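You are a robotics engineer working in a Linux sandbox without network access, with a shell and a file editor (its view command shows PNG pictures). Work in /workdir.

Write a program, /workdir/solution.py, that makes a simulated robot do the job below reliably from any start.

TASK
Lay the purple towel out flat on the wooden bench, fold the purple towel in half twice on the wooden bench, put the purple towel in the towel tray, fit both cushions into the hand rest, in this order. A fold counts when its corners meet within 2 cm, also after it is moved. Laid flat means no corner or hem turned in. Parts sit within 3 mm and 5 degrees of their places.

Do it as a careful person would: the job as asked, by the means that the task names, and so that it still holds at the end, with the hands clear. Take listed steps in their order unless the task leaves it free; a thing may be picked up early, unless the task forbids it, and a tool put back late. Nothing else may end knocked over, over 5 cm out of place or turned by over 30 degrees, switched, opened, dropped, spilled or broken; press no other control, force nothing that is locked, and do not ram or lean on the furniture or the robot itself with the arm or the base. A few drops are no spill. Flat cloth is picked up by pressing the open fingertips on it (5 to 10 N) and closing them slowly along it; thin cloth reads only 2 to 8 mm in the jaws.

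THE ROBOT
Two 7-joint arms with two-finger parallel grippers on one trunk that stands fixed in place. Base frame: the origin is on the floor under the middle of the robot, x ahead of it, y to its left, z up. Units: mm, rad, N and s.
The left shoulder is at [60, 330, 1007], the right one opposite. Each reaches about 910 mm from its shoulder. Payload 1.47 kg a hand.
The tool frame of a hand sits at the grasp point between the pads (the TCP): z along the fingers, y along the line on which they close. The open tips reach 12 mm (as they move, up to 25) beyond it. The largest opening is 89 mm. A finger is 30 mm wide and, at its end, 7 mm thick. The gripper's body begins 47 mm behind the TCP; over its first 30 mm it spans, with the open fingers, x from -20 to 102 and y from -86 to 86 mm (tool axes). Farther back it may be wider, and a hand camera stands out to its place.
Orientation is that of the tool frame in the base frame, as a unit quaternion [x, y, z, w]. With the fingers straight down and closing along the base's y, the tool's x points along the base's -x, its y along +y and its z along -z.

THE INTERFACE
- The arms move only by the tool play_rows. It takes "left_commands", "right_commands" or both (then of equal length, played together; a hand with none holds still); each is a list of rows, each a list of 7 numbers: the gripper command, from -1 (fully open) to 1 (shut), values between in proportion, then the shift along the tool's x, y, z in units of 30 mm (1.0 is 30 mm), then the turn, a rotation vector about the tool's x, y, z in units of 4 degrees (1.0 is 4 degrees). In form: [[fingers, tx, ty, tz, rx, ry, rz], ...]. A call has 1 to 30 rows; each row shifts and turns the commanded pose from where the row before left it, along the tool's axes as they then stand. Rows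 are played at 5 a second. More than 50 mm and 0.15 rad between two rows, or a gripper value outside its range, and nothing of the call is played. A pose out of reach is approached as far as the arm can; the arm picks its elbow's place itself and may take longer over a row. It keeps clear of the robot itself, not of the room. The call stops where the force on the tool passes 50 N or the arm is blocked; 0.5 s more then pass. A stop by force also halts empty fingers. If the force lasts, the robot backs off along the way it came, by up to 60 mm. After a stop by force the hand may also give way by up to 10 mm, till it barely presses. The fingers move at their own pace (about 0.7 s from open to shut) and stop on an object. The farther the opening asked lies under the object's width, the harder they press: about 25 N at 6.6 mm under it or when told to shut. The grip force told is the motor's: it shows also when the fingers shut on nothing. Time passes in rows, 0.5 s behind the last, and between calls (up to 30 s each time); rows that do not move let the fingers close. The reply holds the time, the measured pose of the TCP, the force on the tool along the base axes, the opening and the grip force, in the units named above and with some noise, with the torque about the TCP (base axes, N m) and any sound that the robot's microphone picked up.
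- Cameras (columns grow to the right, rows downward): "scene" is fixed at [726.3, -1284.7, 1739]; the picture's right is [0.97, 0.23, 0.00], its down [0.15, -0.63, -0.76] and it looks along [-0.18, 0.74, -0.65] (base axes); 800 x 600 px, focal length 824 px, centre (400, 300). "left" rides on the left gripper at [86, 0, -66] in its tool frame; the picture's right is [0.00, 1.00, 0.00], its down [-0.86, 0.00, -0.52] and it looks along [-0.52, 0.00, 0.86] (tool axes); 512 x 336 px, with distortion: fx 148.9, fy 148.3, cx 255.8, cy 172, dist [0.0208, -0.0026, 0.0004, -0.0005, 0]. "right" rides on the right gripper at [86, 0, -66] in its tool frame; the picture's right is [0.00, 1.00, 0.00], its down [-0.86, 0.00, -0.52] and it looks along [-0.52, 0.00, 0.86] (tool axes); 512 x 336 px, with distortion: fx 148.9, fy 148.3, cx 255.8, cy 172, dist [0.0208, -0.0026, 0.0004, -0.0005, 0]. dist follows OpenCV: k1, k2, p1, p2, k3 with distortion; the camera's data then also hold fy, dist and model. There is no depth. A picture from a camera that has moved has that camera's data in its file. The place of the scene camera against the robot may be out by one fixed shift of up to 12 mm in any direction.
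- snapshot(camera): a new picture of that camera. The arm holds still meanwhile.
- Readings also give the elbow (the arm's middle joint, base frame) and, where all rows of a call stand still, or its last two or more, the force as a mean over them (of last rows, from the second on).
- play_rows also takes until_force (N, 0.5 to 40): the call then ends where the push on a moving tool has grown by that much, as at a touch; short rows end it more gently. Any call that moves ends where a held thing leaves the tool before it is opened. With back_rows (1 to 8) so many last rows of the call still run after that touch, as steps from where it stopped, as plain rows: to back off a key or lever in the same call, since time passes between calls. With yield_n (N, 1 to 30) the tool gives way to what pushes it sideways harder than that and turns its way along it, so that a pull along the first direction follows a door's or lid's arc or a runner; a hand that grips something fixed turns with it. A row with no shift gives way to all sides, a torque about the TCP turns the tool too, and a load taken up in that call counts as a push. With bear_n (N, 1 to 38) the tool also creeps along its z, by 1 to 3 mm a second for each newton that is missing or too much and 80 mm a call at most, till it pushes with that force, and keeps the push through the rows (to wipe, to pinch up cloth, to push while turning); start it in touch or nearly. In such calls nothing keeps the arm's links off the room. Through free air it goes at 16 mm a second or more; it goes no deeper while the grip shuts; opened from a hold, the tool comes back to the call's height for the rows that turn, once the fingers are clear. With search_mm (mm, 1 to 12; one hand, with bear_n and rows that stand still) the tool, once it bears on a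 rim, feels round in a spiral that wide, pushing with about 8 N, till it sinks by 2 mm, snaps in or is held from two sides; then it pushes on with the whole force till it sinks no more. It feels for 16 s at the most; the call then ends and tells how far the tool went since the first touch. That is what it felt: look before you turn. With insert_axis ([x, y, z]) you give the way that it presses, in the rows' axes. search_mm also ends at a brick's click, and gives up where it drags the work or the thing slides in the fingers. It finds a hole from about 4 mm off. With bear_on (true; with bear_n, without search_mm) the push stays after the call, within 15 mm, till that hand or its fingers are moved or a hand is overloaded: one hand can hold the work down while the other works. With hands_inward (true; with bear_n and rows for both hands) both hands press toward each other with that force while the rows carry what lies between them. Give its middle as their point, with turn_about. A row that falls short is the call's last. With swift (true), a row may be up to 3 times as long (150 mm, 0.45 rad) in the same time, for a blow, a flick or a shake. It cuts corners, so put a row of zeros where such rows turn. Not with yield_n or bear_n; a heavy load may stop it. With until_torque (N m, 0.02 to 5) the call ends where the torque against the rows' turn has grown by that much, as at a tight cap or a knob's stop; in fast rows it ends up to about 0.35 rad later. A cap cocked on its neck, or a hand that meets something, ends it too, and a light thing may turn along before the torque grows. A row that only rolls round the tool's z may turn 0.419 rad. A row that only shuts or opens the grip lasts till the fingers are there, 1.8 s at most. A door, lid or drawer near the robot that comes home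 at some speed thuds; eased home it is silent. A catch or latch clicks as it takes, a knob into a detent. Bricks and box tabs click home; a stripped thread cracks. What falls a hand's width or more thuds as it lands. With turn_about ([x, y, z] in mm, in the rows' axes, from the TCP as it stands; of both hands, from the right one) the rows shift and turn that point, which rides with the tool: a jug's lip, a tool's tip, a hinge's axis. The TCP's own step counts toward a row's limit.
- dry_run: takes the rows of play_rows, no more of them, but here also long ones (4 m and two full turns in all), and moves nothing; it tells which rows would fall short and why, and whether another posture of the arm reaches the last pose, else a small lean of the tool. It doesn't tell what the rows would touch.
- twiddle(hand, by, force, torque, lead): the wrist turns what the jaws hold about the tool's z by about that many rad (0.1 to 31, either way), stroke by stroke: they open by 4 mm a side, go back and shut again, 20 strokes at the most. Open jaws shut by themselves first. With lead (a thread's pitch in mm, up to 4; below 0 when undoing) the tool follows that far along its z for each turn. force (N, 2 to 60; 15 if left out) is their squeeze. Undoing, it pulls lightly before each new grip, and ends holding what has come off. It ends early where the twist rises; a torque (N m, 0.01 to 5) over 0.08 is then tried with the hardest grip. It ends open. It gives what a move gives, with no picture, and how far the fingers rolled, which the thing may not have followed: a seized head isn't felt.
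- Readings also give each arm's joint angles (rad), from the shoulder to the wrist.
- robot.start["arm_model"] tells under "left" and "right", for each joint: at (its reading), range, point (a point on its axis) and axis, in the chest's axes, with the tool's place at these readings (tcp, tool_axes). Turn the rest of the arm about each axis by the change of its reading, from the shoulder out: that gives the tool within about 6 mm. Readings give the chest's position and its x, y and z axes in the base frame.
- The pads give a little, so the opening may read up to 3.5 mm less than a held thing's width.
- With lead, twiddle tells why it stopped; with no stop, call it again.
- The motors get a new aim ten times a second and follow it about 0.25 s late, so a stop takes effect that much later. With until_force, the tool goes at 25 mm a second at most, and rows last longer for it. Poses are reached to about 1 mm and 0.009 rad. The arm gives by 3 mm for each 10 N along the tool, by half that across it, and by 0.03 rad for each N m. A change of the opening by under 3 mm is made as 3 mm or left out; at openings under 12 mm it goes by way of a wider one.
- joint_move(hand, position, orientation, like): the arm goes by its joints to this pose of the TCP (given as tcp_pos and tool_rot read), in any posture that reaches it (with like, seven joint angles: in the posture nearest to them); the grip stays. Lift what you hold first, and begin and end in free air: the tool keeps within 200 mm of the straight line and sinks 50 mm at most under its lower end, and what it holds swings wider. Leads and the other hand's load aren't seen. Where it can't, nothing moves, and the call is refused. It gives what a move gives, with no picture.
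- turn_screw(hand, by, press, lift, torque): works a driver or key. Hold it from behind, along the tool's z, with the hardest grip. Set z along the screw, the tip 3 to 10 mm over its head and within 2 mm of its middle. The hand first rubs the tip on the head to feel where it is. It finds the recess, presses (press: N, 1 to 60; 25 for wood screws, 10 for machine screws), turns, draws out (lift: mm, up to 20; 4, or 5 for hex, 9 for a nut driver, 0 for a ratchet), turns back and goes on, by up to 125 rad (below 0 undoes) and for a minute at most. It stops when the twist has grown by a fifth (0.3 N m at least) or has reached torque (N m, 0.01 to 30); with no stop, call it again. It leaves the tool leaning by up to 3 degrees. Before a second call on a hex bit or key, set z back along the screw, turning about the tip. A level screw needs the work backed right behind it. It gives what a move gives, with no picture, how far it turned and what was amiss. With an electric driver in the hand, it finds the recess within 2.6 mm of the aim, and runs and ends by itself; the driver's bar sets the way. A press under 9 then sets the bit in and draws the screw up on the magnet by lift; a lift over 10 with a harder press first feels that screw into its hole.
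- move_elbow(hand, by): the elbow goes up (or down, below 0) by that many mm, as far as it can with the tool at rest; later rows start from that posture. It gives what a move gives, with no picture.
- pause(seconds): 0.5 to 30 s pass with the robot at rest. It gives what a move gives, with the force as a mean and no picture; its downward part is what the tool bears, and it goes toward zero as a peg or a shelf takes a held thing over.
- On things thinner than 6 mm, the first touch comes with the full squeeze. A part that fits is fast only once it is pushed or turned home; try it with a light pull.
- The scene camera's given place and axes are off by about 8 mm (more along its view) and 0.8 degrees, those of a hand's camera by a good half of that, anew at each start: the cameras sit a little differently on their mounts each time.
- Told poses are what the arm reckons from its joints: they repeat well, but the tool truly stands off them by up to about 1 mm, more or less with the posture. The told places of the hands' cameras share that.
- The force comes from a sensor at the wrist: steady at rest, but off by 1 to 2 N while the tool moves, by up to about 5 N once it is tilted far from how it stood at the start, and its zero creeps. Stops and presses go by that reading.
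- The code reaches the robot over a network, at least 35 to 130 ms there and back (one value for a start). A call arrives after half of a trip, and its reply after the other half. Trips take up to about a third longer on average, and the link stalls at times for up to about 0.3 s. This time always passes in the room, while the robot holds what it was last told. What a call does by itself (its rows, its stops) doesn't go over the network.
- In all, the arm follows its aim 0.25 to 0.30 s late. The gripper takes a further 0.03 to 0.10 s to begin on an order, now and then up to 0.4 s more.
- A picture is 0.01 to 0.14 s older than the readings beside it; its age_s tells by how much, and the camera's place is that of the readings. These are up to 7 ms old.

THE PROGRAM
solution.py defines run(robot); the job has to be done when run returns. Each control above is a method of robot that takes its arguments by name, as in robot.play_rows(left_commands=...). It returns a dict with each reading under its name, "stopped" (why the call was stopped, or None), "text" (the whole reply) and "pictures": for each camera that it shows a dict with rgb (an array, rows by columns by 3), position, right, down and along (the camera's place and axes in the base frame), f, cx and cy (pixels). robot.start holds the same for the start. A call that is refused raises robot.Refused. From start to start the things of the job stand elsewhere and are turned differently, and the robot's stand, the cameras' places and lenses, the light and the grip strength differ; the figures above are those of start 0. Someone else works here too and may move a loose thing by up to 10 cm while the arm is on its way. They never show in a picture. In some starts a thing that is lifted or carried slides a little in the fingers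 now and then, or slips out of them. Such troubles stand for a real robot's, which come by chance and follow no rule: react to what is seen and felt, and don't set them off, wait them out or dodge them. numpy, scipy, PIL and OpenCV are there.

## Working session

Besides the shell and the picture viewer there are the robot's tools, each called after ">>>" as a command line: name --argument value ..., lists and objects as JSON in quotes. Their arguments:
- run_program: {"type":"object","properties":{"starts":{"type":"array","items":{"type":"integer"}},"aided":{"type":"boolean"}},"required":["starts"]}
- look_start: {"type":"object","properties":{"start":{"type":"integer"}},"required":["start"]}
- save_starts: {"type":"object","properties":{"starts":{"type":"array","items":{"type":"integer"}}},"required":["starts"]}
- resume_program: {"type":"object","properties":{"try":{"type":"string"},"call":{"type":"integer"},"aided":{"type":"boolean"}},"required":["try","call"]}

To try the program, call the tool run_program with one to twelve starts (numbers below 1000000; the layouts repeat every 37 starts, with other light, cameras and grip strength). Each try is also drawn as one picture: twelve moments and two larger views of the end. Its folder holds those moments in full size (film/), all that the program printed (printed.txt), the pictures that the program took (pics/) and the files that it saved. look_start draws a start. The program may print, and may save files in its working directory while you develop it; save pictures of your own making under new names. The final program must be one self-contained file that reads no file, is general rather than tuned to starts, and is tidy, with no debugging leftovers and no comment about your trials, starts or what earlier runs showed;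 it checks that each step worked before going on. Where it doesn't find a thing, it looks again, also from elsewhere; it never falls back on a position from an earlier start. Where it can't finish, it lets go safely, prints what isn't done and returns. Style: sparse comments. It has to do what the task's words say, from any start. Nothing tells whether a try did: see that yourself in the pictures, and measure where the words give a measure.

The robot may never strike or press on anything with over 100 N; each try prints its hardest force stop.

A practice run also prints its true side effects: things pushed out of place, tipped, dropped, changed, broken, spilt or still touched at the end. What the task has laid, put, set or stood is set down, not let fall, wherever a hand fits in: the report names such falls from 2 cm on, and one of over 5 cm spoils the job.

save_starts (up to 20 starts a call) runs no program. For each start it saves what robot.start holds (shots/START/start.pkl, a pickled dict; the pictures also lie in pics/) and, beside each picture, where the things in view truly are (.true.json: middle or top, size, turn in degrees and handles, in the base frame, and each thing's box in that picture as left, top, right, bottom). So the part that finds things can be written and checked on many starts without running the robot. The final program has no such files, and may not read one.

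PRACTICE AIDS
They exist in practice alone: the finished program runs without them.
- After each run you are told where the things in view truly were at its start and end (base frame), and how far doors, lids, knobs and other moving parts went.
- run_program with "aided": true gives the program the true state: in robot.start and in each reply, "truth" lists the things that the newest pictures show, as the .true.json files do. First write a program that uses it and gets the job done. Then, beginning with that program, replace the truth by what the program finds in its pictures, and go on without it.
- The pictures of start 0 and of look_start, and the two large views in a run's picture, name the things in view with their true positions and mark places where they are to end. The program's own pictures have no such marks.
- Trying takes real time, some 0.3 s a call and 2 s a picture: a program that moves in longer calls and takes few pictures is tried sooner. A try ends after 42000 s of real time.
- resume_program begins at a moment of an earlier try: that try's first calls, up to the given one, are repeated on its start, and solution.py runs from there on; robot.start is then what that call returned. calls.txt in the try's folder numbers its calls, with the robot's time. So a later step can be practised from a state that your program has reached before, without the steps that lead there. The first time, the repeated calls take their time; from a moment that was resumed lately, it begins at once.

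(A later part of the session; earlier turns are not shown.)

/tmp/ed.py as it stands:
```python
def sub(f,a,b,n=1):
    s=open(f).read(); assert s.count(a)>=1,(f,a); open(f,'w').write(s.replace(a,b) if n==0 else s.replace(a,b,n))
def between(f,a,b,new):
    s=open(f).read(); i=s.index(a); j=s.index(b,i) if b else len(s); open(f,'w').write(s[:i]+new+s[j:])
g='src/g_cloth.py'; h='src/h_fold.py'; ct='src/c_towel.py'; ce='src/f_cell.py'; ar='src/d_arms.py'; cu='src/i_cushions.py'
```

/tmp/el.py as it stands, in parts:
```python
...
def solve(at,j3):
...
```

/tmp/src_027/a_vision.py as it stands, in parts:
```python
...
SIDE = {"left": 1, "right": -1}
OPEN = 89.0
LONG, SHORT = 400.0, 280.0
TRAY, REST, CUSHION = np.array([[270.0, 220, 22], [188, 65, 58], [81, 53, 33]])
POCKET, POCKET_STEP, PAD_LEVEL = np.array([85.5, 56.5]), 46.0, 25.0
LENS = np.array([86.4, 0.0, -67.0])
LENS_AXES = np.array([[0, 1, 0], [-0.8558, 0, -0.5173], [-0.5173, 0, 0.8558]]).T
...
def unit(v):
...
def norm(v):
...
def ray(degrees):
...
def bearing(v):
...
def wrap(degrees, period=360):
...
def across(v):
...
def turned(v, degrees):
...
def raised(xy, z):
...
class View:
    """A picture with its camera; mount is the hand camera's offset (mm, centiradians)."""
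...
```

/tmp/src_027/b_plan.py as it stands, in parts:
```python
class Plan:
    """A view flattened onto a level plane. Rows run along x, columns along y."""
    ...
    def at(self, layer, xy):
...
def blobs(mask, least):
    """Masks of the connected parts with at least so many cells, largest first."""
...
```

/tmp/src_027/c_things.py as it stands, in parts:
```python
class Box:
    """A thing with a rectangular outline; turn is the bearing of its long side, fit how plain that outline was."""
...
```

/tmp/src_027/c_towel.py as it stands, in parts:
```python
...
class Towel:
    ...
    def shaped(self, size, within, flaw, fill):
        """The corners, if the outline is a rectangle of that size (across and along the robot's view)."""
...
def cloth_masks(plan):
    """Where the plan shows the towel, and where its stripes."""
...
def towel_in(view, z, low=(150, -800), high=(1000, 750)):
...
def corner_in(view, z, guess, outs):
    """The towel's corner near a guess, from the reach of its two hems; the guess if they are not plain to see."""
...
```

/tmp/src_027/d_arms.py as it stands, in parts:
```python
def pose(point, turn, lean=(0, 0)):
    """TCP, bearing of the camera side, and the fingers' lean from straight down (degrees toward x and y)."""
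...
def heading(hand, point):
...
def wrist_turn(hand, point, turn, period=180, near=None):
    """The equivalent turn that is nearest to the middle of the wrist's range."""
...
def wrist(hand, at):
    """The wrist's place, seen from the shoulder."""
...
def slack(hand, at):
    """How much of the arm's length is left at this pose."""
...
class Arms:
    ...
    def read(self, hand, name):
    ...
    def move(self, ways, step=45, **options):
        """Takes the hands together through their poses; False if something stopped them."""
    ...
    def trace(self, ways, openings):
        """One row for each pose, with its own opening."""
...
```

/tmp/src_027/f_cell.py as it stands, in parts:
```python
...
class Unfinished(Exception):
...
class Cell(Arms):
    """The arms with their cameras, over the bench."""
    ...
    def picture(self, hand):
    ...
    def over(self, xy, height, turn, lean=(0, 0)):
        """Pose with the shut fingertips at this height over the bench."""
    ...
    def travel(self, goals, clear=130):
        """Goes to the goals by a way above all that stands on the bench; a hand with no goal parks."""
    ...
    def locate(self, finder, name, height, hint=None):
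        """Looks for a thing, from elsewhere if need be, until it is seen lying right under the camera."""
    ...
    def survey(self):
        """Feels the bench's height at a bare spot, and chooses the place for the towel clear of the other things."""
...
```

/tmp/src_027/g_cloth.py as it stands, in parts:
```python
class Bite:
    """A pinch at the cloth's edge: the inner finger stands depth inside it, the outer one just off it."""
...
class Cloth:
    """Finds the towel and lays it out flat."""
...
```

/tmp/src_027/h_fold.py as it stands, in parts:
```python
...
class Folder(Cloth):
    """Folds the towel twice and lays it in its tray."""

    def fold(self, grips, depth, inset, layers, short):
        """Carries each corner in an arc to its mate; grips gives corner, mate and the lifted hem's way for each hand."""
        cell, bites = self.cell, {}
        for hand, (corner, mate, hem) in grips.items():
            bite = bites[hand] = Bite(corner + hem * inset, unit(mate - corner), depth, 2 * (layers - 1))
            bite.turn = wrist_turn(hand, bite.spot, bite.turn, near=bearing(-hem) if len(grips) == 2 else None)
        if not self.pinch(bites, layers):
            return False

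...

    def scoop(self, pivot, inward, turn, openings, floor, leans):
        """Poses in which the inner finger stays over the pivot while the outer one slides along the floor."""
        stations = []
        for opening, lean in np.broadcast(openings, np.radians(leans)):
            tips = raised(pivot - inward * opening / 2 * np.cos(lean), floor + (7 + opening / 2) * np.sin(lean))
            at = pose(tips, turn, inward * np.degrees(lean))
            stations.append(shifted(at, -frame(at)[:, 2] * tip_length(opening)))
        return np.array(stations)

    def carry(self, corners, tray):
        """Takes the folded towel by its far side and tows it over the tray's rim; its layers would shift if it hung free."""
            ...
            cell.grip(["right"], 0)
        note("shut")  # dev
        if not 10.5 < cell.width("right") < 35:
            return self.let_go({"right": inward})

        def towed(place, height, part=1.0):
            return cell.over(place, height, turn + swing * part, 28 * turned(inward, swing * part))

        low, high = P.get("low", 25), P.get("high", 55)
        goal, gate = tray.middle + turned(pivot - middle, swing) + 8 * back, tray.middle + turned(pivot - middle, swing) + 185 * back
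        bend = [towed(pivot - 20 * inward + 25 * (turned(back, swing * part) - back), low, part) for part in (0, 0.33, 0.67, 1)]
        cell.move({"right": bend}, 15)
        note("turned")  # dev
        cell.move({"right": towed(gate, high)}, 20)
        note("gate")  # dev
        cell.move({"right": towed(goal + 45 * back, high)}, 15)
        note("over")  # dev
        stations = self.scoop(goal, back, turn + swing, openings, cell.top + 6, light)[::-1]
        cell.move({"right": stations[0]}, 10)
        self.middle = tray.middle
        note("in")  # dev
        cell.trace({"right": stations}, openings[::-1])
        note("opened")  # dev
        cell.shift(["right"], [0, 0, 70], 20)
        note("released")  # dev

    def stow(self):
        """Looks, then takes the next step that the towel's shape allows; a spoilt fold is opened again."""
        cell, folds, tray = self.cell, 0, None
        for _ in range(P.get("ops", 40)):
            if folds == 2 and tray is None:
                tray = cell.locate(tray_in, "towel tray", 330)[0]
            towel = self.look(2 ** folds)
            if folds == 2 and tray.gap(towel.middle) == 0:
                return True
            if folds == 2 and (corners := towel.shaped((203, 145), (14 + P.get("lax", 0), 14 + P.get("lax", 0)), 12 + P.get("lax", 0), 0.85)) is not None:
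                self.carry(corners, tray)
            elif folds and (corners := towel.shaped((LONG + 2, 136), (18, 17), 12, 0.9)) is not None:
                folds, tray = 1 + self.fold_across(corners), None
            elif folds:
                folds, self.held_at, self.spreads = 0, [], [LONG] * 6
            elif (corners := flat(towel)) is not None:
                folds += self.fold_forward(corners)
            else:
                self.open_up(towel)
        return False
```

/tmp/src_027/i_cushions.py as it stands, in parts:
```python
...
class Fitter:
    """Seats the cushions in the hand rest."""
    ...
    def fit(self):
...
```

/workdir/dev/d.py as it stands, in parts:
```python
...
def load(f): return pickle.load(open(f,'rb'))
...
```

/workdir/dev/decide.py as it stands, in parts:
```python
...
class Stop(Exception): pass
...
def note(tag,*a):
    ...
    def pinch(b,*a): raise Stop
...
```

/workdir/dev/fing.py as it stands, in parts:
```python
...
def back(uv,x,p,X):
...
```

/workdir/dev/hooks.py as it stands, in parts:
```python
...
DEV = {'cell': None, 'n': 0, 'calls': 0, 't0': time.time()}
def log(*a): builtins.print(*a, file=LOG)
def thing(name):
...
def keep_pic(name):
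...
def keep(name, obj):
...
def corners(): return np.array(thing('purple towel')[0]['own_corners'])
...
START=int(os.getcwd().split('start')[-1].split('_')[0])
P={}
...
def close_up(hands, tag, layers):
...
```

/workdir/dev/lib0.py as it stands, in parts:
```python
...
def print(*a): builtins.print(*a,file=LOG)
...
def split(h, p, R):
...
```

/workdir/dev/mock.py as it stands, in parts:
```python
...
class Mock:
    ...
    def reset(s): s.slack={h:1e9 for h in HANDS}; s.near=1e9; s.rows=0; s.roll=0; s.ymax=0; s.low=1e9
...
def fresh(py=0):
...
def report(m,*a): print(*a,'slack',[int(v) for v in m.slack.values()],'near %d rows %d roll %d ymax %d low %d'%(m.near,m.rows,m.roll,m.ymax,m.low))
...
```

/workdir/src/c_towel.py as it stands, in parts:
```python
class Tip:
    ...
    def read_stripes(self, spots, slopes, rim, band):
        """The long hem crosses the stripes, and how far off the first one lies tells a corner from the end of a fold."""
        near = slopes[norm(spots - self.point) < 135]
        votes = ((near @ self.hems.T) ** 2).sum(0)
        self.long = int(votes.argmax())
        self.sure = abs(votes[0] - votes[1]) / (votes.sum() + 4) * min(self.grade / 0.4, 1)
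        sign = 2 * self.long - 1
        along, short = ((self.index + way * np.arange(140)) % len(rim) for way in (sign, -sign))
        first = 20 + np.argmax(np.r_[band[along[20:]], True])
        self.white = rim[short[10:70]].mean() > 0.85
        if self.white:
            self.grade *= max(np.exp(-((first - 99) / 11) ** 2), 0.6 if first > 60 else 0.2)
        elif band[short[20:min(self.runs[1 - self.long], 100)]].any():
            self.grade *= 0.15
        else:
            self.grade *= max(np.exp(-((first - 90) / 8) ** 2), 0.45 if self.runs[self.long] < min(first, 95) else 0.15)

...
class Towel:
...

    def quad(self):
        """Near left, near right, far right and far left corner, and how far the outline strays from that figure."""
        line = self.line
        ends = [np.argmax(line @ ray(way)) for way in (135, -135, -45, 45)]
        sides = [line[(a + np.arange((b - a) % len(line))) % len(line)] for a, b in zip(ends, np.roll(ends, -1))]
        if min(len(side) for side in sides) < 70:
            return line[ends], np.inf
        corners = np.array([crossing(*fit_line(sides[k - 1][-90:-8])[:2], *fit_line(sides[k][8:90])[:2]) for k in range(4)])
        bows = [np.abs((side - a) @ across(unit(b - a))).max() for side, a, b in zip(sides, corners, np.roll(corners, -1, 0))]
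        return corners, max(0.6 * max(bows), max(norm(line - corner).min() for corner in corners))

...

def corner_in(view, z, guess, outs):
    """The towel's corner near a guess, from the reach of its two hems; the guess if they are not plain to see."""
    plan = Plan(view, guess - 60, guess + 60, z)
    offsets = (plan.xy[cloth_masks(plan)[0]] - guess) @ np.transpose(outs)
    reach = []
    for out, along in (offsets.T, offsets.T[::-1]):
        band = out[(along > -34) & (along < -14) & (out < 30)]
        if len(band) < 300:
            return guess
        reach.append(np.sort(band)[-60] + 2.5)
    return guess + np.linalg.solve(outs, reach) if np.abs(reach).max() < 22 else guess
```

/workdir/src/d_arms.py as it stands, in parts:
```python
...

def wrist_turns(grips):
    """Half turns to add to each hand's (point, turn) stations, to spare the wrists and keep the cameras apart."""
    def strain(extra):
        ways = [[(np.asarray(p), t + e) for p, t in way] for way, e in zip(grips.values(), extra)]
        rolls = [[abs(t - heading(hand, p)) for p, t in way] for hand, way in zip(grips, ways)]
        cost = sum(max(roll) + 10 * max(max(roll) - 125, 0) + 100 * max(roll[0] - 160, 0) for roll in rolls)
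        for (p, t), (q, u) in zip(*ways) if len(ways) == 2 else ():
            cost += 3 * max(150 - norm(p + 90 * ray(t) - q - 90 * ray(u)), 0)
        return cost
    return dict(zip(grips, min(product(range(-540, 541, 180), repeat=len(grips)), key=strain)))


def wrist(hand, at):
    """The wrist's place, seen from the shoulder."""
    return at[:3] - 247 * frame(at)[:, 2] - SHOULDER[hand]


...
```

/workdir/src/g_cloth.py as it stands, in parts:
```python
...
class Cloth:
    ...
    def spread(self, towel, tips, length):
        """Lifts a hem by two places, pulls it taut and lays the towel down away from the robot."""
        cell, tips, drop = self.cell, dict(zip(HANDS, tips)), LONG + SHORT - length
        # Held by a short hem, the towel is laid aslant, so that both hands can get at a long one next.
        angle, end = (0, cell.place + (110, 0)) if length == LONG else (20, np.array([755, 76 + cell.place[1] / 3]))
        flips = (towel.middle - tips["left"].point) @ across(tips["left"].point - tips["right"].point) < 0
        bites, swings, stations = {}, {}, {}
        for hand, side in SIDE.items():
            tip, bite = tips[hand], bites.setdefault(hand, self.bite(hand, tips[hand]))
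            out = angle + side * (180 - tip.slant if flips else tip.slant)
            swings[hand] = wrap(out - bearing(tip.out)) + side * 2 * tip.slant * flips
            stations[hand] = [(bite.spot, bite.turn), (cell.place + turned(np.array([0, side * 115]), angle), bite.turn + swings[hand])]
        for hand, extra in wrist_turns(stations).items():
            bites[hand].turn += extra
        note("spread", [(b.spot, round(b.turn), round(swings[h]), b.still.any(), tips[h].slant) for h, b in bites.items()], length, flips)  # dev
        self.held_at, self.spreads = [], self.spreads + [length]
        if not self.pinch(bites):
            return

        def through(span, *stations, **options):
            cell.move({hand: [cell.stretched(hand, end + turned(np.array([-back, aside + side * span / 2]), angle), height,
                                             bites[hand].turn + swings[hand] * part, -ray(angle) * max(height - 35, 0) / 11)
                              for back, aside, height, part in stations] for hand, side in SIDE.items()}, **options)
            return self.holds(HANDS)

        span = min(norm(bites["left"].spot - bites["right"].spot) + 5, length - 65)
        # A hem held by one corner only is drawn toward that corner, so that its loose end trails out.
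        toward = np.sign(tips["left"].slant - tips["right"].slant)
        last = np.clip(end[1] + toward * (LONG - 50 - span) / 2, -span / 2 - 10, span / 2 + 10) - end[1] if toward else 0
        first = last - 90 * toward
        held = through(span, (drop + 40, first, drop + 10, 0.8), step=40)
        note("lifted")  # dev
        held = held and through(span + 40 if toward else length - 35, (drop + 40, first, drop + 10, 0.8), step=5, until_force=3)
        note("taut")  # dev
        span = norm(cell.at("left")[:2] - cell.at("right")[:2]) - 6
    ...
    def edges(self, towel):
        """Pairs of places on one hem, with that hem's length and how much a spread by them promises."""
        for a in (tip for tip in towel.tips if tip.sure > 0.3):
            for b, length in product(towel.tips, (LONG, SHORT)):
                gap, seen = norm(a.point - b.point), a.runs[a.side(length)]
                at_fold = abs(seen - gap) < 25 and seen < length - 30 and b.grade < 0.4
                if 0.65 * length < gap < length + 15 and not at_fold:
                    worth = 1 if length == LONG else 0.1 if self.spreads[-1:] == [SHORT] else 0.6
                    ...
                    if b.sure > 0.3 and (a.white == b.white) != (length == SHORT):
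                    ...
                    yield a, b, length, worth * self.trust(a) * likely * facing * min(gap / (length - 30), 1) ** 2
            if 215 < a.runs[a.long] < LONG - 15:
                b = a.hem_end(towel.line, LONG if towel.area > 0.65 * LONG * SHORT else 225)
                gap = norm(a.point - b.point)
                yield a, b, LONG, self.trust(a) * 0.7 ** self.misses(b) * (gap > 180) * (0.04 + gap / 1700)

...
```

View /workdir/view/a.png

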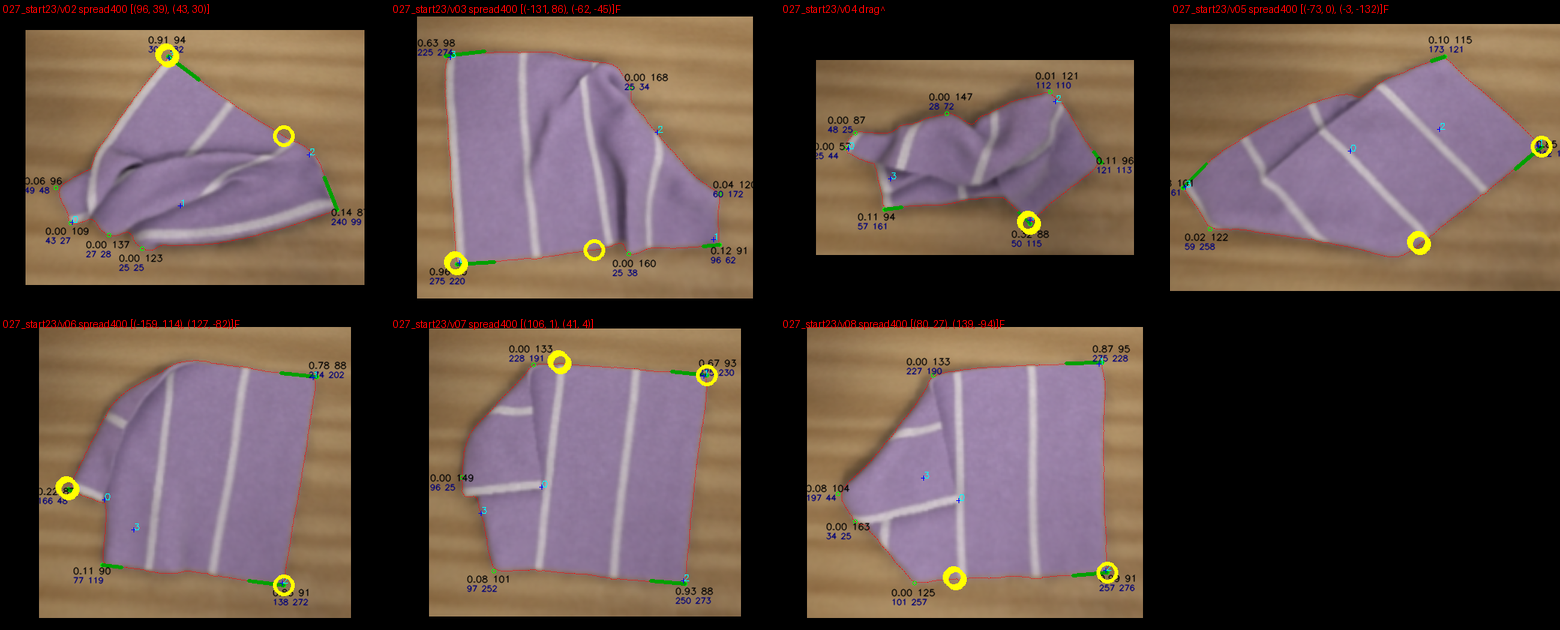

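```bash
cd /workdir && cat > /tmp/s1.py <<'EOF'
import re,glob,numpy as np
from numpy import array
rows=[]
for d in sorted(glob.glob('/workdir/runs/02[0-7]_start*')):
    L=open(d+'/log.txt').read().split('\n'); area=None; pend=None; seq=[]
    for l in L:
        m=re.search(r'look v\d+ area ([\d.]+)',l)
        if m:
            a=float(m.group(1))
            if pend: seq.append([pend,area,a]); pend=None
            area=a
        if l.startswith('* spread'):
            m=re.match(r'\* spread (\[.*\]) ([\d.]+) (\w+)',l); B=eval(m.group(1))
            pend=('H' if min(B[0][4],B[1][4])<45 else 'L' if float(m.group(2))>300 else 'S',int(np.linalg.norm(B[0][0]-B[1][0])))
        if l.startswith('* drag'): pend=('D',0)
    for i,s in enumerate(seq): rows.append((s[0][0],s[0][1],s[1],s[2],seq[i+1][0][0] if i+1<len(seq) else '-',d[14:]))
for r in sorted(r for r in rows if r[0]=='H'): print(r)
import collections
for k in 'DLSH': print(k,collections.Counter(r[4] for r in rows if r[0]==k))
print(collections.Counter(collections.Counter(r[5] for r in rows).values()))
EOF
python3 /tmp/s1.py
```

```text
Traceback (most recent call last):
  File "/tmp/s1.py", line 13, in <module>
    m=re.match(r'\* spread (\[.*\]) ([\d.]+) (\w+)',l); B=eval(m.group(1))
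                                                               ^^^^^^^
AttributeError: 'NoneType' object has no attribute 'group'
```

```bash
cd /workdir && sed -i "s/m=re.match(r'\\\\\* spread (\\\\\[.\*\\\\\]) (\[\\\\d.\]+) (\\\\w+)',l); B=/m=re.match(r'. spread (.*\\\\]) (\\\\S+) (\\\\w+)',l)\n            if not m: continue\n            B=/" /tmp/s1.py && python3 /tmp/s1.py
```

```text
('H', 131, 0.63, 0.73, 'H', '022_start0')
('H', 136, 0.71, 0.31, 'D', '027_start23')
('H', 143, 0.38, 0.38, 'D', '021_start7')
('H', 144, 0.68, 0.63, 'H', '022_start0')
('H', 146, 0.67, 0.68, '-', '022_start31')
('H', 148, 0.49, 0.71, 'H', '027_start23')
('H', 151, 0.7, 0.74, '-', '027_start23')
('H', 157, 0.65, 0.7, 'H', '027_start23')
('H', 157, 0.73, 0.78, 'L', '022_start0')
('H', 159, 0.66, 0.65, 'H', '027_start23')
('H', 165, 0.44, 0.67, 'H', '022_start31')
('H', 169, 0.85, 0.64, 'D', '021_start4')
('H', 175, 0.5, 0.71, 'L', '027_start24')
('H', 177, 0.61, 0.83, 'L', '021_start4')
('H', 177, 0.69, 0.76, 'H', '021_start1')
('H', 178, 0.41, 0.42, 'D', '027_start0')
('H', 178, 0.42, 0.44, 'D', '022_start0')
('H', 178, 0.48, 0.67, 'L', '027_start34')
('H', 178, 0.6, 0.85, 'H', '022_start4')
('H', 180, 0.45, 0.68, 'D', '022_start4')
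('H', 180, 0.53, 0.82, 'L', '023_start20')
('H', 181, 0.48, 0.63, 'L', '022_start28')
('H', 181, 0.48, 0.88, 'L', '021_start18')
('H', 182, 0.5, 0.9, 'L', '027_start3')
('H', 186, 0.6, 0.84, 'H', '027_start13')
('H', 189, 0.42, 0.85, 'H', '021_start4')
('H', 191, 0.5, 0.86, 'L', '021_start33')
('H', 202, 0.73, 0.85, 'L', '021_start1')
('H', 216, 0.76, 0.26, '-', '021_start1')
('H', 224, 0.85, 0.95, '-', '022_start4')
('H', 244, 0.84, 0.99, '-', '027_start13')
D Counter({'D': 57, 'S': 37, 'H': 20, '-': 12, 'L': 3})
L Counter({'-': 38, 'L': 12, 'D': 8})
S Counter({'L': 33, 'D': 2, '-': 1, 'H': 1})
H Counter({'L': 10, 'H': 10, 'D': 6, '-': 5})
Counter({3: 25, 4: 14, 6: 4, 9: 3, 8: 3, 5: 3, 10: 2, 7: 2})
```

```bash
cd /workdir && cat > /tmp/e.py <<'EOF'
exec(open('/tmp/ed.py').read())
sub(g,'(gap > 180)','(gap > 215)')
sub(g,'if 215 < a.runs[a.long] < LONG - 15:','if 250 < a.runs[a.long] < LONG - 15:')
between(ar,'def wrist_turns(grips):','def wrist(hand, at):','''def hand_gap(p, t, q, u):
    """How far apart two hands stay, seen from above, at these points and turns."""
    discs, radii = np.array([[0, 0], [78, 0], [0, 35], [0, -35]]), np.array([48, 36, 30, 30])
    return (norm((p + turned(discs, t))[:, None] - q - turned(discs, u)) - radii - radii[:, None]).min()


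def wrist_turns(grips):
    """Half turns to add to each hand's (point, turn) stations, to spare the wrists and keep the hands apart."""
    def strain(extra):
        ways = [[(np.asarray(p), t + e) for p, t in way] for way, e in zip(grips.values(), extra)]
        rolls = [[abs(t - heading(hand, p)) for p, t in way] for hand, way in zip(grips, ways)]
        cost = sum(max(roll) + 10 * max(max(roll) - 125, 0) + 100 * max(roll[0] - 160, 0) for roll in rolls)
        return cost + sum(30 * max(40 - hand_gap(*a, *b), 0) for a, b in (zip(*ways) if len(ways) == 2 else ()))
    return dict(zip(grips, min(product(range(-540, 541, 180), repeat=len(grips)), key=strain)))


''')
between(g,'        bites, swings, stations = {}, {}, {}','        for hand, extra in wrist_turns','''        bites, swings, stations = {hand: self.bite(hand, tip) for hand, tip in tips.items()}, {}, {}
        span = min(norm(bites["left"].spot - bites["right"].spot) + 5, length - 65)
        for hand, side in SIDE.items():
            tip, bite = tips[hand], bites[hand]
            out = angle + side * (180 - tip.slant if flips else tip.slant)
            swings[hand] = wrap(out - bearing(tip.out)) + side * 2 * tip.slant * flips
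            way = cell.place + side * span / 2 * ray(angle + 90) - bite.spot
            stations[hand] = [(bite.spot + way * part, bite.turn + swings[hand] * part) for part in (0, 0.5, 1)]
''')
sub(g,'''        span = min(norm(bites["left"].spot - bites["right"].spot) + 5, length - 65)
        # A hem''','''        # A hem''')
between(ct,'def corner_in(',None,'''def corner_in(view, z, guess, outs):
    """The towel's corner near a guess, from the reach of its two hems; the guess if they are not plain to see."""
    plan = Plan(view, guess - 60, guess + 60, z, 0.5)
    offsets, reach = (plan.xy[cloth_masks(plan)[0]] - guess) @ np.transpose(outs), np.zeros(2)
    for k in (0, 1, 0, 1):
        band = offsets[(np.abs(offsets[:, 1 - k] - reach[1 - k] + 14) < 6) & (offsets[:, k] < 35), k]
        if len(band) < 400:
            return guess
        reach[k] = np.sort(band)[-96] + 0.5
    return guess + np.linalg.solve(outs, reach) if np.abs(reach).max() < 30 else guess


def stripe_in(plan, origin, along, near, far):
    """How far from the origin the last stripe crosses a lane between near and far, or None."""
    steps = np.arange(near, far, 0.5)
    lane = origin + steps[:, None, None] * along + np.arange(-8, 9)[:, None] * across(along)
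    pale = plan.at(cloth_masks(plan)[1], lane).mean(1)
    bands = blobs(pale[None] > 0.4, 5)
    return max((np.average(steps, weights=pale * band[0]) for band in bands if band.sum() < 34), default=None)
''')
between(h,'    def fold(self','    def scoop(','''    def fold(self, grips, depth, inset, layers, stripe=None):
        """Carries each corner in an arc to its mate; grips gives corner, mate and the lifted hem's way for each hand."""
        cell, bites = self.cell, {}
        for hand, (corner, mate, hem) in grips.items():
            bite = bites[hand] = Bite(corner + hem * inset, unit(mate - corner), depth, 2 * (layers - 1))
            bite.turn = wrist_turn(hand, bite.spot, bite.turn, near=bearing(-hem) if len(grips) == 2 else None)
        if not self.pinch(bites, layers):
            return False

        def room(lean):
            return min(slack(hand, cell.over(mate + hem * inset, 25, 0, -bites[hand].still * lean)) for hand, (_, mate, hem) in grips.items())

        most, clear, short = P["rel%d" % layers]
        lean = next((lean for lean in range(most, 0, -2) if room(lean) > 2), 0)
        note("lean", lean)  # dev

        def arc(angles):
            return {hand: [cell.over(bite.spot + (goals[hand] - bite.spot) * (1 - np.cos(a)) / 2,
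                                     0.4 * norm(goals[hand] - bite.spot) * np.sin(a) + 3 * layers + (3.5 * layers + 3 + clear) * a / np.pi,
                                     bite.turn, bite.still * lean * min(np.cos(a), 0)) for a in np.radians(angles)] for hand, bite in bites.items()}

        # The hands stop short and look: a fold can be drawn out, but not pushed back.
        goals = {hand: mate + hem * inset - bites[hand].still * (depth + short + 10) for hand, (_, mate, hem) in grips.items()}
        cell.move(arc(np.linspace(22.5, 180, 8)), 30)
        note("down")  # dev
        for hand, (_, mate, hem) in grips.items():
            view, ahead = cell.picture(hand), bites[hand].still
            keep("down%d%s%d" % (layers, hand, DEV["calls"]), (DEV["pic"], DEV["truth"], cell.mount[hand], mate, hem, ahead, goals[hand], stripe))  # dev
            seen = corner_in(view, cell.top + 6 * layers - 1, mate, [ahead, -hem])
            note("mate", hand, mate, seen)  # dev
            plan = Plan(view, goals[hand] - 100, goals[hand] + 100, cell.top + 23, 0.5)
            gap = stripe and stripe_in(plan, goals[hand] - 8 * hem, -ahead, stripe - depth - 8, stripe - depth + 38)
            note("stripe", stripe, gap, gap and gap - stripe + depth + short + 4)  # dev
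            goals[hand] += seen - mate + ahead * (gap - stripe + depth + short + 4 if gap else 10)
        if len(goals) == 2:
            middle, along = (goals["left"] + goals["right"]) / 2, unit(goals["left"] - goals["right"])
            goals = {hand: middle + along * (side * (LONG / 2 - inset + 1) - P.get("pre", (0, 0))[hand == "right"]) for hand, side in SIDE.items()}
        cell.move(arc([180]), 5)
        note("drawn")  # dev
        openings = np.arange(8 + 5 * layers, depth + 10 + 10 * layers, 7.0)
        cell.trace({hand: self.scoop(goals[hand] - 2 * layers * bite.still, -bite.still, bite.turn, openings, cell.top + 6 * layers + clear, lean)
                    for hand, bite in bites.items()}, openings)
        note("opened")  # dev
        cell.move({hand: pose(cell.at(hand)[:3] + raised(8 * bite.still, 75), bite.turn) for hand, bite in bites.items()}, 20)
        note("released")  # dev
        close_up(bites, "released", layers)  # dev
        return True

    def fold_forward(self, corners):
        near_left, near_right, far_right, far_left = corners
        hem = unit(far_right - far_left)
        self.middle = (corners.mean(0) + corners[:2].mean(0)) / 2
        return self.fold({"left": (far_left, near_left, hem), "right": (far_right, near_right, -hem)}, 36, 18, 1)

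    def fold_across(self, towel, corners):
        near_left, near_right, _, far_left = corners
        hem = unit(far_left - near_left)
        self.middle = (corners.mean(0) + corners[1:3].mean(0)) / 2
        stripe = stripe_in(towel.plan, near_left + 30 * hem, unit(near_right - near_left), 65, 120)
        return self.fold({"left": (near_left, near_right, hem)}, 46, 30, 2, stripe)

''')
sub(h,'self.fold_across(corners)','self.fold_across(towel, corners)')
between(h,'        low, high = P.get','        bend = [','''        low, high = P.get("low", 25), P.get("high", 55)
        goal = tray.middle + turned(pivot - middle, swing) + 8 * back
        gate, swing = goal + 177 * back, swing - P["over"]
        head = turned(inward, swing)
''')
sub(h,'self.scoop(goal, back, turn + swing','self.scoop(goal, head, turn + swing')
sub(h,'25 * (turned(back, swing * part) - back)','25 * (turned(back, swing * part) - back)')
EOF
python3 /tmp/e.py && sed -n '/def carry/,/def stow/p' src/h_fold.py
```

```text
    def carry(self, corners, tray):
        """Takes the folded towel by its far side and tows it over the tray's rim; its layers would shift if it hung free."""
        cell, middle, depth = self.cell, corners.mean(0), P.get("depth", 54)
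        end = corners[2:].mean(0)
        inward, back = unit(middle - end), ray(wrap(tray.turn, 180) + 90)
        pivot, swing = end + inward * depth + unit(corners[2] - corners[3]) * P.get("aside", 0), wrap(bearing(back) - bearing(inward))
        turn = bearing(inward) + 90
        turn += wrist_turns({"right": [(pivot, turn), (tray.middle, turn + swing)]})["right"]
        openings = np.arange(depth + 16, 19, -6.0)
        firm, light = np.degrees(np.arcsin(np.minimum([[13], [16]] / (openings + 7), 0.57)))
        stations = self.scoop(pivot, inward, turn, openings, cell.top - 1, firm)
        cell.jaws["right"], self.middle = openings[0], middle
        if cell.travel({"right": shifted(stations[0], [0, 0, 45])}) and cell.move({"right": stations[0]}, 9):
            note("down")  # dev
            cell.trace({"right": np.repeat(stations, 2, 0)}, np.repeat(openings, 2))
            cell.grip(["right"], 0)
        note("shut")  # dev
        if not 10.5 < cell.width("right") < 35:
            return self.let_go({"right": inward})

        def towed(place, height, part=1.0):
            return cell.over(place, height, turn + swing * part, 28 * turned(inward, swing * part))

        low, high = P.get("low", 25), P.get("high", 55)
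        goal = tray.middle + turned(pivot - middle, swing) + 8 * back
        gate, swing = goal + 177 * back, swing - P["over"]
        head = turned(inward, swing)
        bend = [towed(pivot - 20 * inward + 25 * (turned(back, swing * part) - back), low, part) for part in (0, 0.33, 0.67, 1)]
        cell.move({"right": bend}, 15)
        note("turned")  # dev
        cell.move({"right": towed(gate, high)}, 20)
        note("gate")  # dev
        cell.move({"right": towed(goal + 45 * back, high)}, 15)
        note("over")  # dev
        stations = self.scoop(goal, head, turn + swing, openings, cell.top + 6, light)[::-1]
        cell.move({"right": stations[0]}, 10)
        self.middle = tray.middle
        note("in")  # dev
        cell.trace({"right": stations}, openings[::-1])
        note("opened")  # dev
        cell.shift(["right"], [0, 0, 70], 20)
        note("released")  # dev

    def stow(self):
```

```bash
cd /workdir && sed -i 's/depth + short + 4/depth + short + 3/g' src/h_fold.py && cat > src/z_run.py <<'EOF'


def run(robot):
    cell, left_to_do = Cell(robot), ["the towel is not folded twice and in its tray", "the cushions are not both in the hand rest"]
    try:
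        cell.survey()
        tray = Folder(cell).stow()
        left_to_do.pop(0)
        Fitter(cell, tray).fit()
        left_to_do.pop(0)
    except (Unfinished, robot.Refused) as reason:
        print(f"Stopped, as {reason}: {' and '.join(left_to_do)}.")
    cell.withdraw()
EOF
mv src/z_run.py dev/z_run.py
cat > dev/e15.py <<'EOF'
def rel(tag):
    C = corners().astype(float); o = DEV.setdefault('order', None)
    if o is None:
        first = np.argmin(C[:, 2]); o = DEV['order'] = [first, 3 - first, (3 - first) ^ 1, first ^ 1]
    D = norm(C[:, None, :2] - C[:, :2])
    log('S', tag, 'spread %.0f' % D.max(), 'at', C[o[0], :2], (C[o[1:]] - C[o[0]])[:, :2].astype(int).tolist(), 'z', (C[o, 2] - 740).astype(int).tolist(), 'top', thing('purple towel')[0]['top_z'] - 740)
_note = note
def note(tag, *a):
    _note(tag, *a)
    if not a and DEV.get('carry') and thing('purple towel'): rel(tag)
def inspect(cell, hand, corner, out, name):
    cell.jaws[hand] = OPEN
    turn = wrist_turn(hand, corner, bearing(out), 360)
    at = pose(raised(corner + 20 * out - 86 * ray(turn), cell.top + 85), turn)
    cell.travel({hand: at}); cell.picture(hand); keep_pic(name)
_carry = Folder.carry
def trial(self, corners, tray):
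    cell = self.cell; DEV['carry'] = 1; log('V', P['high'], P['aside'], P['over'])
    _carry(self, corners, tray)
    tray = cell.locate(tray_in, 'tray', 260, tray.middle)[0]; keep_pic('tray'); note('last')
    inspect(cell, 'right', corners_now().mean(0)[:2], ray(135), 'stack')
    raise Unfinished('all')
corners_now = corners
Folder.carry = trial
_look = Cloth.look
def timed(self, *a):
    if self.cell.state['time_s'] > LIMIT: raise Unfinished('time')
    return _look(self, *a)
Cloth.look = timed
def run(robot):
    n = ORDER.index(START)
    P.update(lax=15, pre=(3, 0), rel1=((0, 8, 1), (22, 10, -2), (12, 16, 0))[n % 3], rel2=(22, 3, -9), high=(48, 58)[n % 2], aside=(52, 52, 40, 40)[n % 4], over=(18, 18, 12, 12)[n % 4])
    cell = Cell(robot); log('place', P)
    try:
        cell.survey()
        Folder(cell).stow()
    except Unfinished as e:
        log('STOWED', e)
    except Exception:
        log(traceback.format_exc())
    note('end')
ORDER = [1, 2, 4, 7, 9, 11, 16, 18, 20, 22, 25, 29]; LIMIT = 260
EOF
cat > /tmp/m.py <<'EOF'
__name__='x'
exec(open('/workdir/dev/mock.py').read())
DEV['calls']=0
p,t,mm=load(sorted(glob.glob('/workdir/runs/027_start3/v0*.pkl'))[-2]); tw=towel_in(View(p,mm),750)
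for f in sorted(glob.glob('/workdir/runs/027_start*/v0*.pkl')):
    p,t,mm=load(f); w=towel_in(View(p,mm),750); C=w.shaped((LONG + 2, 136), (18, 17), 12, 0.9)
    if C is not None: print(f[14:],stripe_in(w.plan, C[0] + 30 * unit(C[3]-C[0]), unit(C[1]-C[0]), 65, 120),stripe_in(w.plan, C[1] + 30 * unit(C[2]-C[1]), unit(C[0]-C[1]), 65, 120))
for r1,(py,dx) in zip(((0,8,1),(22,10,-2),(12,16,0)),((35,0),(20,25),(110,0))):
    P.update(rel1=r1,rel2=(22,3,-9),aside=52,over=18)
    m,c=fresh(py); k=Folder(c); C=np.array([[425,200],[425,-200],[705,-200],[705,200.]])+(dx,py)
    k.fold_forward(C); report(m,'fold1'); m.reset(); C[2:,0]=565+dx; m.held=10; k.fold_across(tw,C); report(m,'fold2'); C[[0,3],1]=py
    for mid in ((378,-354),(506,-558),(378,-558)):
        m.reset(); m.held=15; k.carry(C,Box(mid,8,TRAY[:2],22)); report(m,'carry')
EOF
python3 /tmp/m.py && python3 dev/decide.py runs/027_start23 runs/027_start3 && python3 dev/mock.py runs/027_start3/v02.pkl 2>&1 | head -5; python3 dev/build.py dev/e15.py
```

```text
027_start0/v08.pkl 94.68845295925153 105.69122555808684
027_start12/v05.pkl 107.46675243948843 94.25349128343112
027_start13/v05.pkl 109.44067860465712 92.93488948157798
027_start14/v06.pkl 102.29999305861973 98.25150137075197
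027_start19/v05.pkl 107.91976542420325 96.03743913226504
027_start21/v06.pkl 111.14339886692493 92.29333455208476
027_start24/v05.pkl 98.77324800462476 101.68488446041249
027_start3/v05.pkl 108.28602439460968 95.94207878786726
027_start34/v05.pkl 106.99902084872814 93.46703166908794
027_start5/v06.pkl 103.44238924727814 94.57271578190459
027_start8/v05.pkl 108.52643447034443 93.54601705346963
fold1 slack [52, 37] near 363 rows 55 roll 115 ymax 216 low 751
fold2 slack [16, 128] near 285 rows 59 roll 115 ymax 226 low 754
carry slack [56, 78] near 296 rows 107 roll 66 ymax 205 low 739
carry slack [117, 78] near 402 rows 110 roll 66 ymax 205 low 739
carry slack [117, 78] near 402 rows 114 roll 66 ymax 205 low 739
fold1 slack [26, 17] near 363 rows 56 roll 113 ymax 203 low 751
fold2 slack [11, 128] near 296 rows 58 roll 103 ymax 211 low 754
carry slack [30, 59] near 297 rows 108 roll 68 ymax 205 low 738
carry slack [117, 59] near 421 rows 110 roll 68 ymax 205 low 739
carry slack [117, 59] near 421 rows 114 roll 68 ymax 205 low 739
fold1 slack [61, 13] near 363 rows 55 roll 125 ymax 293 low 751
fold2 slack [55, 128] near 334 rows 58 roll 114 ymax 301 low 754
carry slack [113, 49] near 287 rows 107 roll 59 ymax 205 low 738
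carry slack [117, 49] near 332 rows 113 roll 59 ymax 205 low 739
carry slack [117, 49] near 332 rows 116 roll 59 ymax 205 low 739
right [697. -37. 775.  73.  -0.  -0.]
right [697. -37. 775.  73.  -0.  -0.]
right [697. -37. 775.  73.  -0.  -0.]
027_start3/v02.pkl 0 None [400.0] slack [62, 4] near 107 rows 71 roll 157 ymax 208 low 750
027_start3/v02.pkl 110 None [400.0] slack [66, 8] near 107 rows 71 roll 157 ymax 231 low 750
1451 lines
```

```bash
cd /workdir && cat > /tmp/e.py <<'EOF'
exec(open('/tmp/ed.py').read())
sub(h,'''        stripe = stripe_in(towel.plan, near_left + 30 * hem, unit(near_right - near_left), 65, 120)
        return self.fold({"left": (near_left, near_right, hem)}, 46, 30, 2, stripe)''','''        white = towel.white(near_left, far_left) > towel.white(*corners[1:3])
        return self.fold({"left": (near_left, near_right, hem)}, 46, 30, 2, FIRST_STRIPE[white])''')
sub(ct,'''    def quad(self):''','''    def white(self, start, end):
        """How much of the hem between two corners is white."""
        inward = unit(self.middle - (start + end) / 2)
        return float(self.plan.at(self.pale, np.linspace(start, end, 40) + np.arange(3, 20)[:, None, None] * inward).mean())

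    def quad(self):''')
sub('src/a_vision.py','LONG, SHORT = 400.0, 280.0\n','LONG, SHORT = 400.0, 280.0\n# From a short hem to its first stripe, at the plain end and at the end with the white band.\nFIRST_STRIPE = (90, 99)\n')
sub(ct,'(first - 99)','(first - FIRST_STRIPE[1])'); sub(ct,'(first - 90)','(first - FIRST_STRIPE[0])')
sub('/tmp/m.py',"stripe_in(w.plan, C[0] + 30 * unit(C[3]-C[0]), unit(C[1]-C[0]), 65, 120),stripe_in(w.plan, C[1] + 30 * unit(C[2]-C[1]), unit(C[0]-C[1]), 65, 120))","w.white(C[0],C[3]),w.white(*C[1:3]))")
EOF
python3 /tmp/e.py; python3 /tmp/m.py | head -13; python3 dev/build.py dev/e15.py
```

```text
027_start0/v08.pkl 0.0 0.45365551114082336
027_start12/v05.pkl 0.48723870515823364 0.0
027_start13/v05.pkl 0.5116304159164429 0.0
027_start14/v06.pkl 0.4815564453601837 0.0
027_start19/v05.pkl 0.5029493570327759 0.0
027_start21/v06.pkl 0.577010989189148 0.0
027_start24/v05.pkl 0.35006043314933777 0.0
027_start3/v05.pkl 0.4613218307495117 0.0
027_start34/v05.pkl 0.4585411548614502 0.0
027_start5/v06.pkl 0.40857216715812683 0.0
027_start8/v05.pkl 0.48850470781326294 0.0
fold1 slack [52, 37] near 363 rows 55 roll 115 ymax 216 low 751
fold2 slack [16, 128] near 285 rows 59 roll 115 ymax 226 low 754
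1458 lines
```

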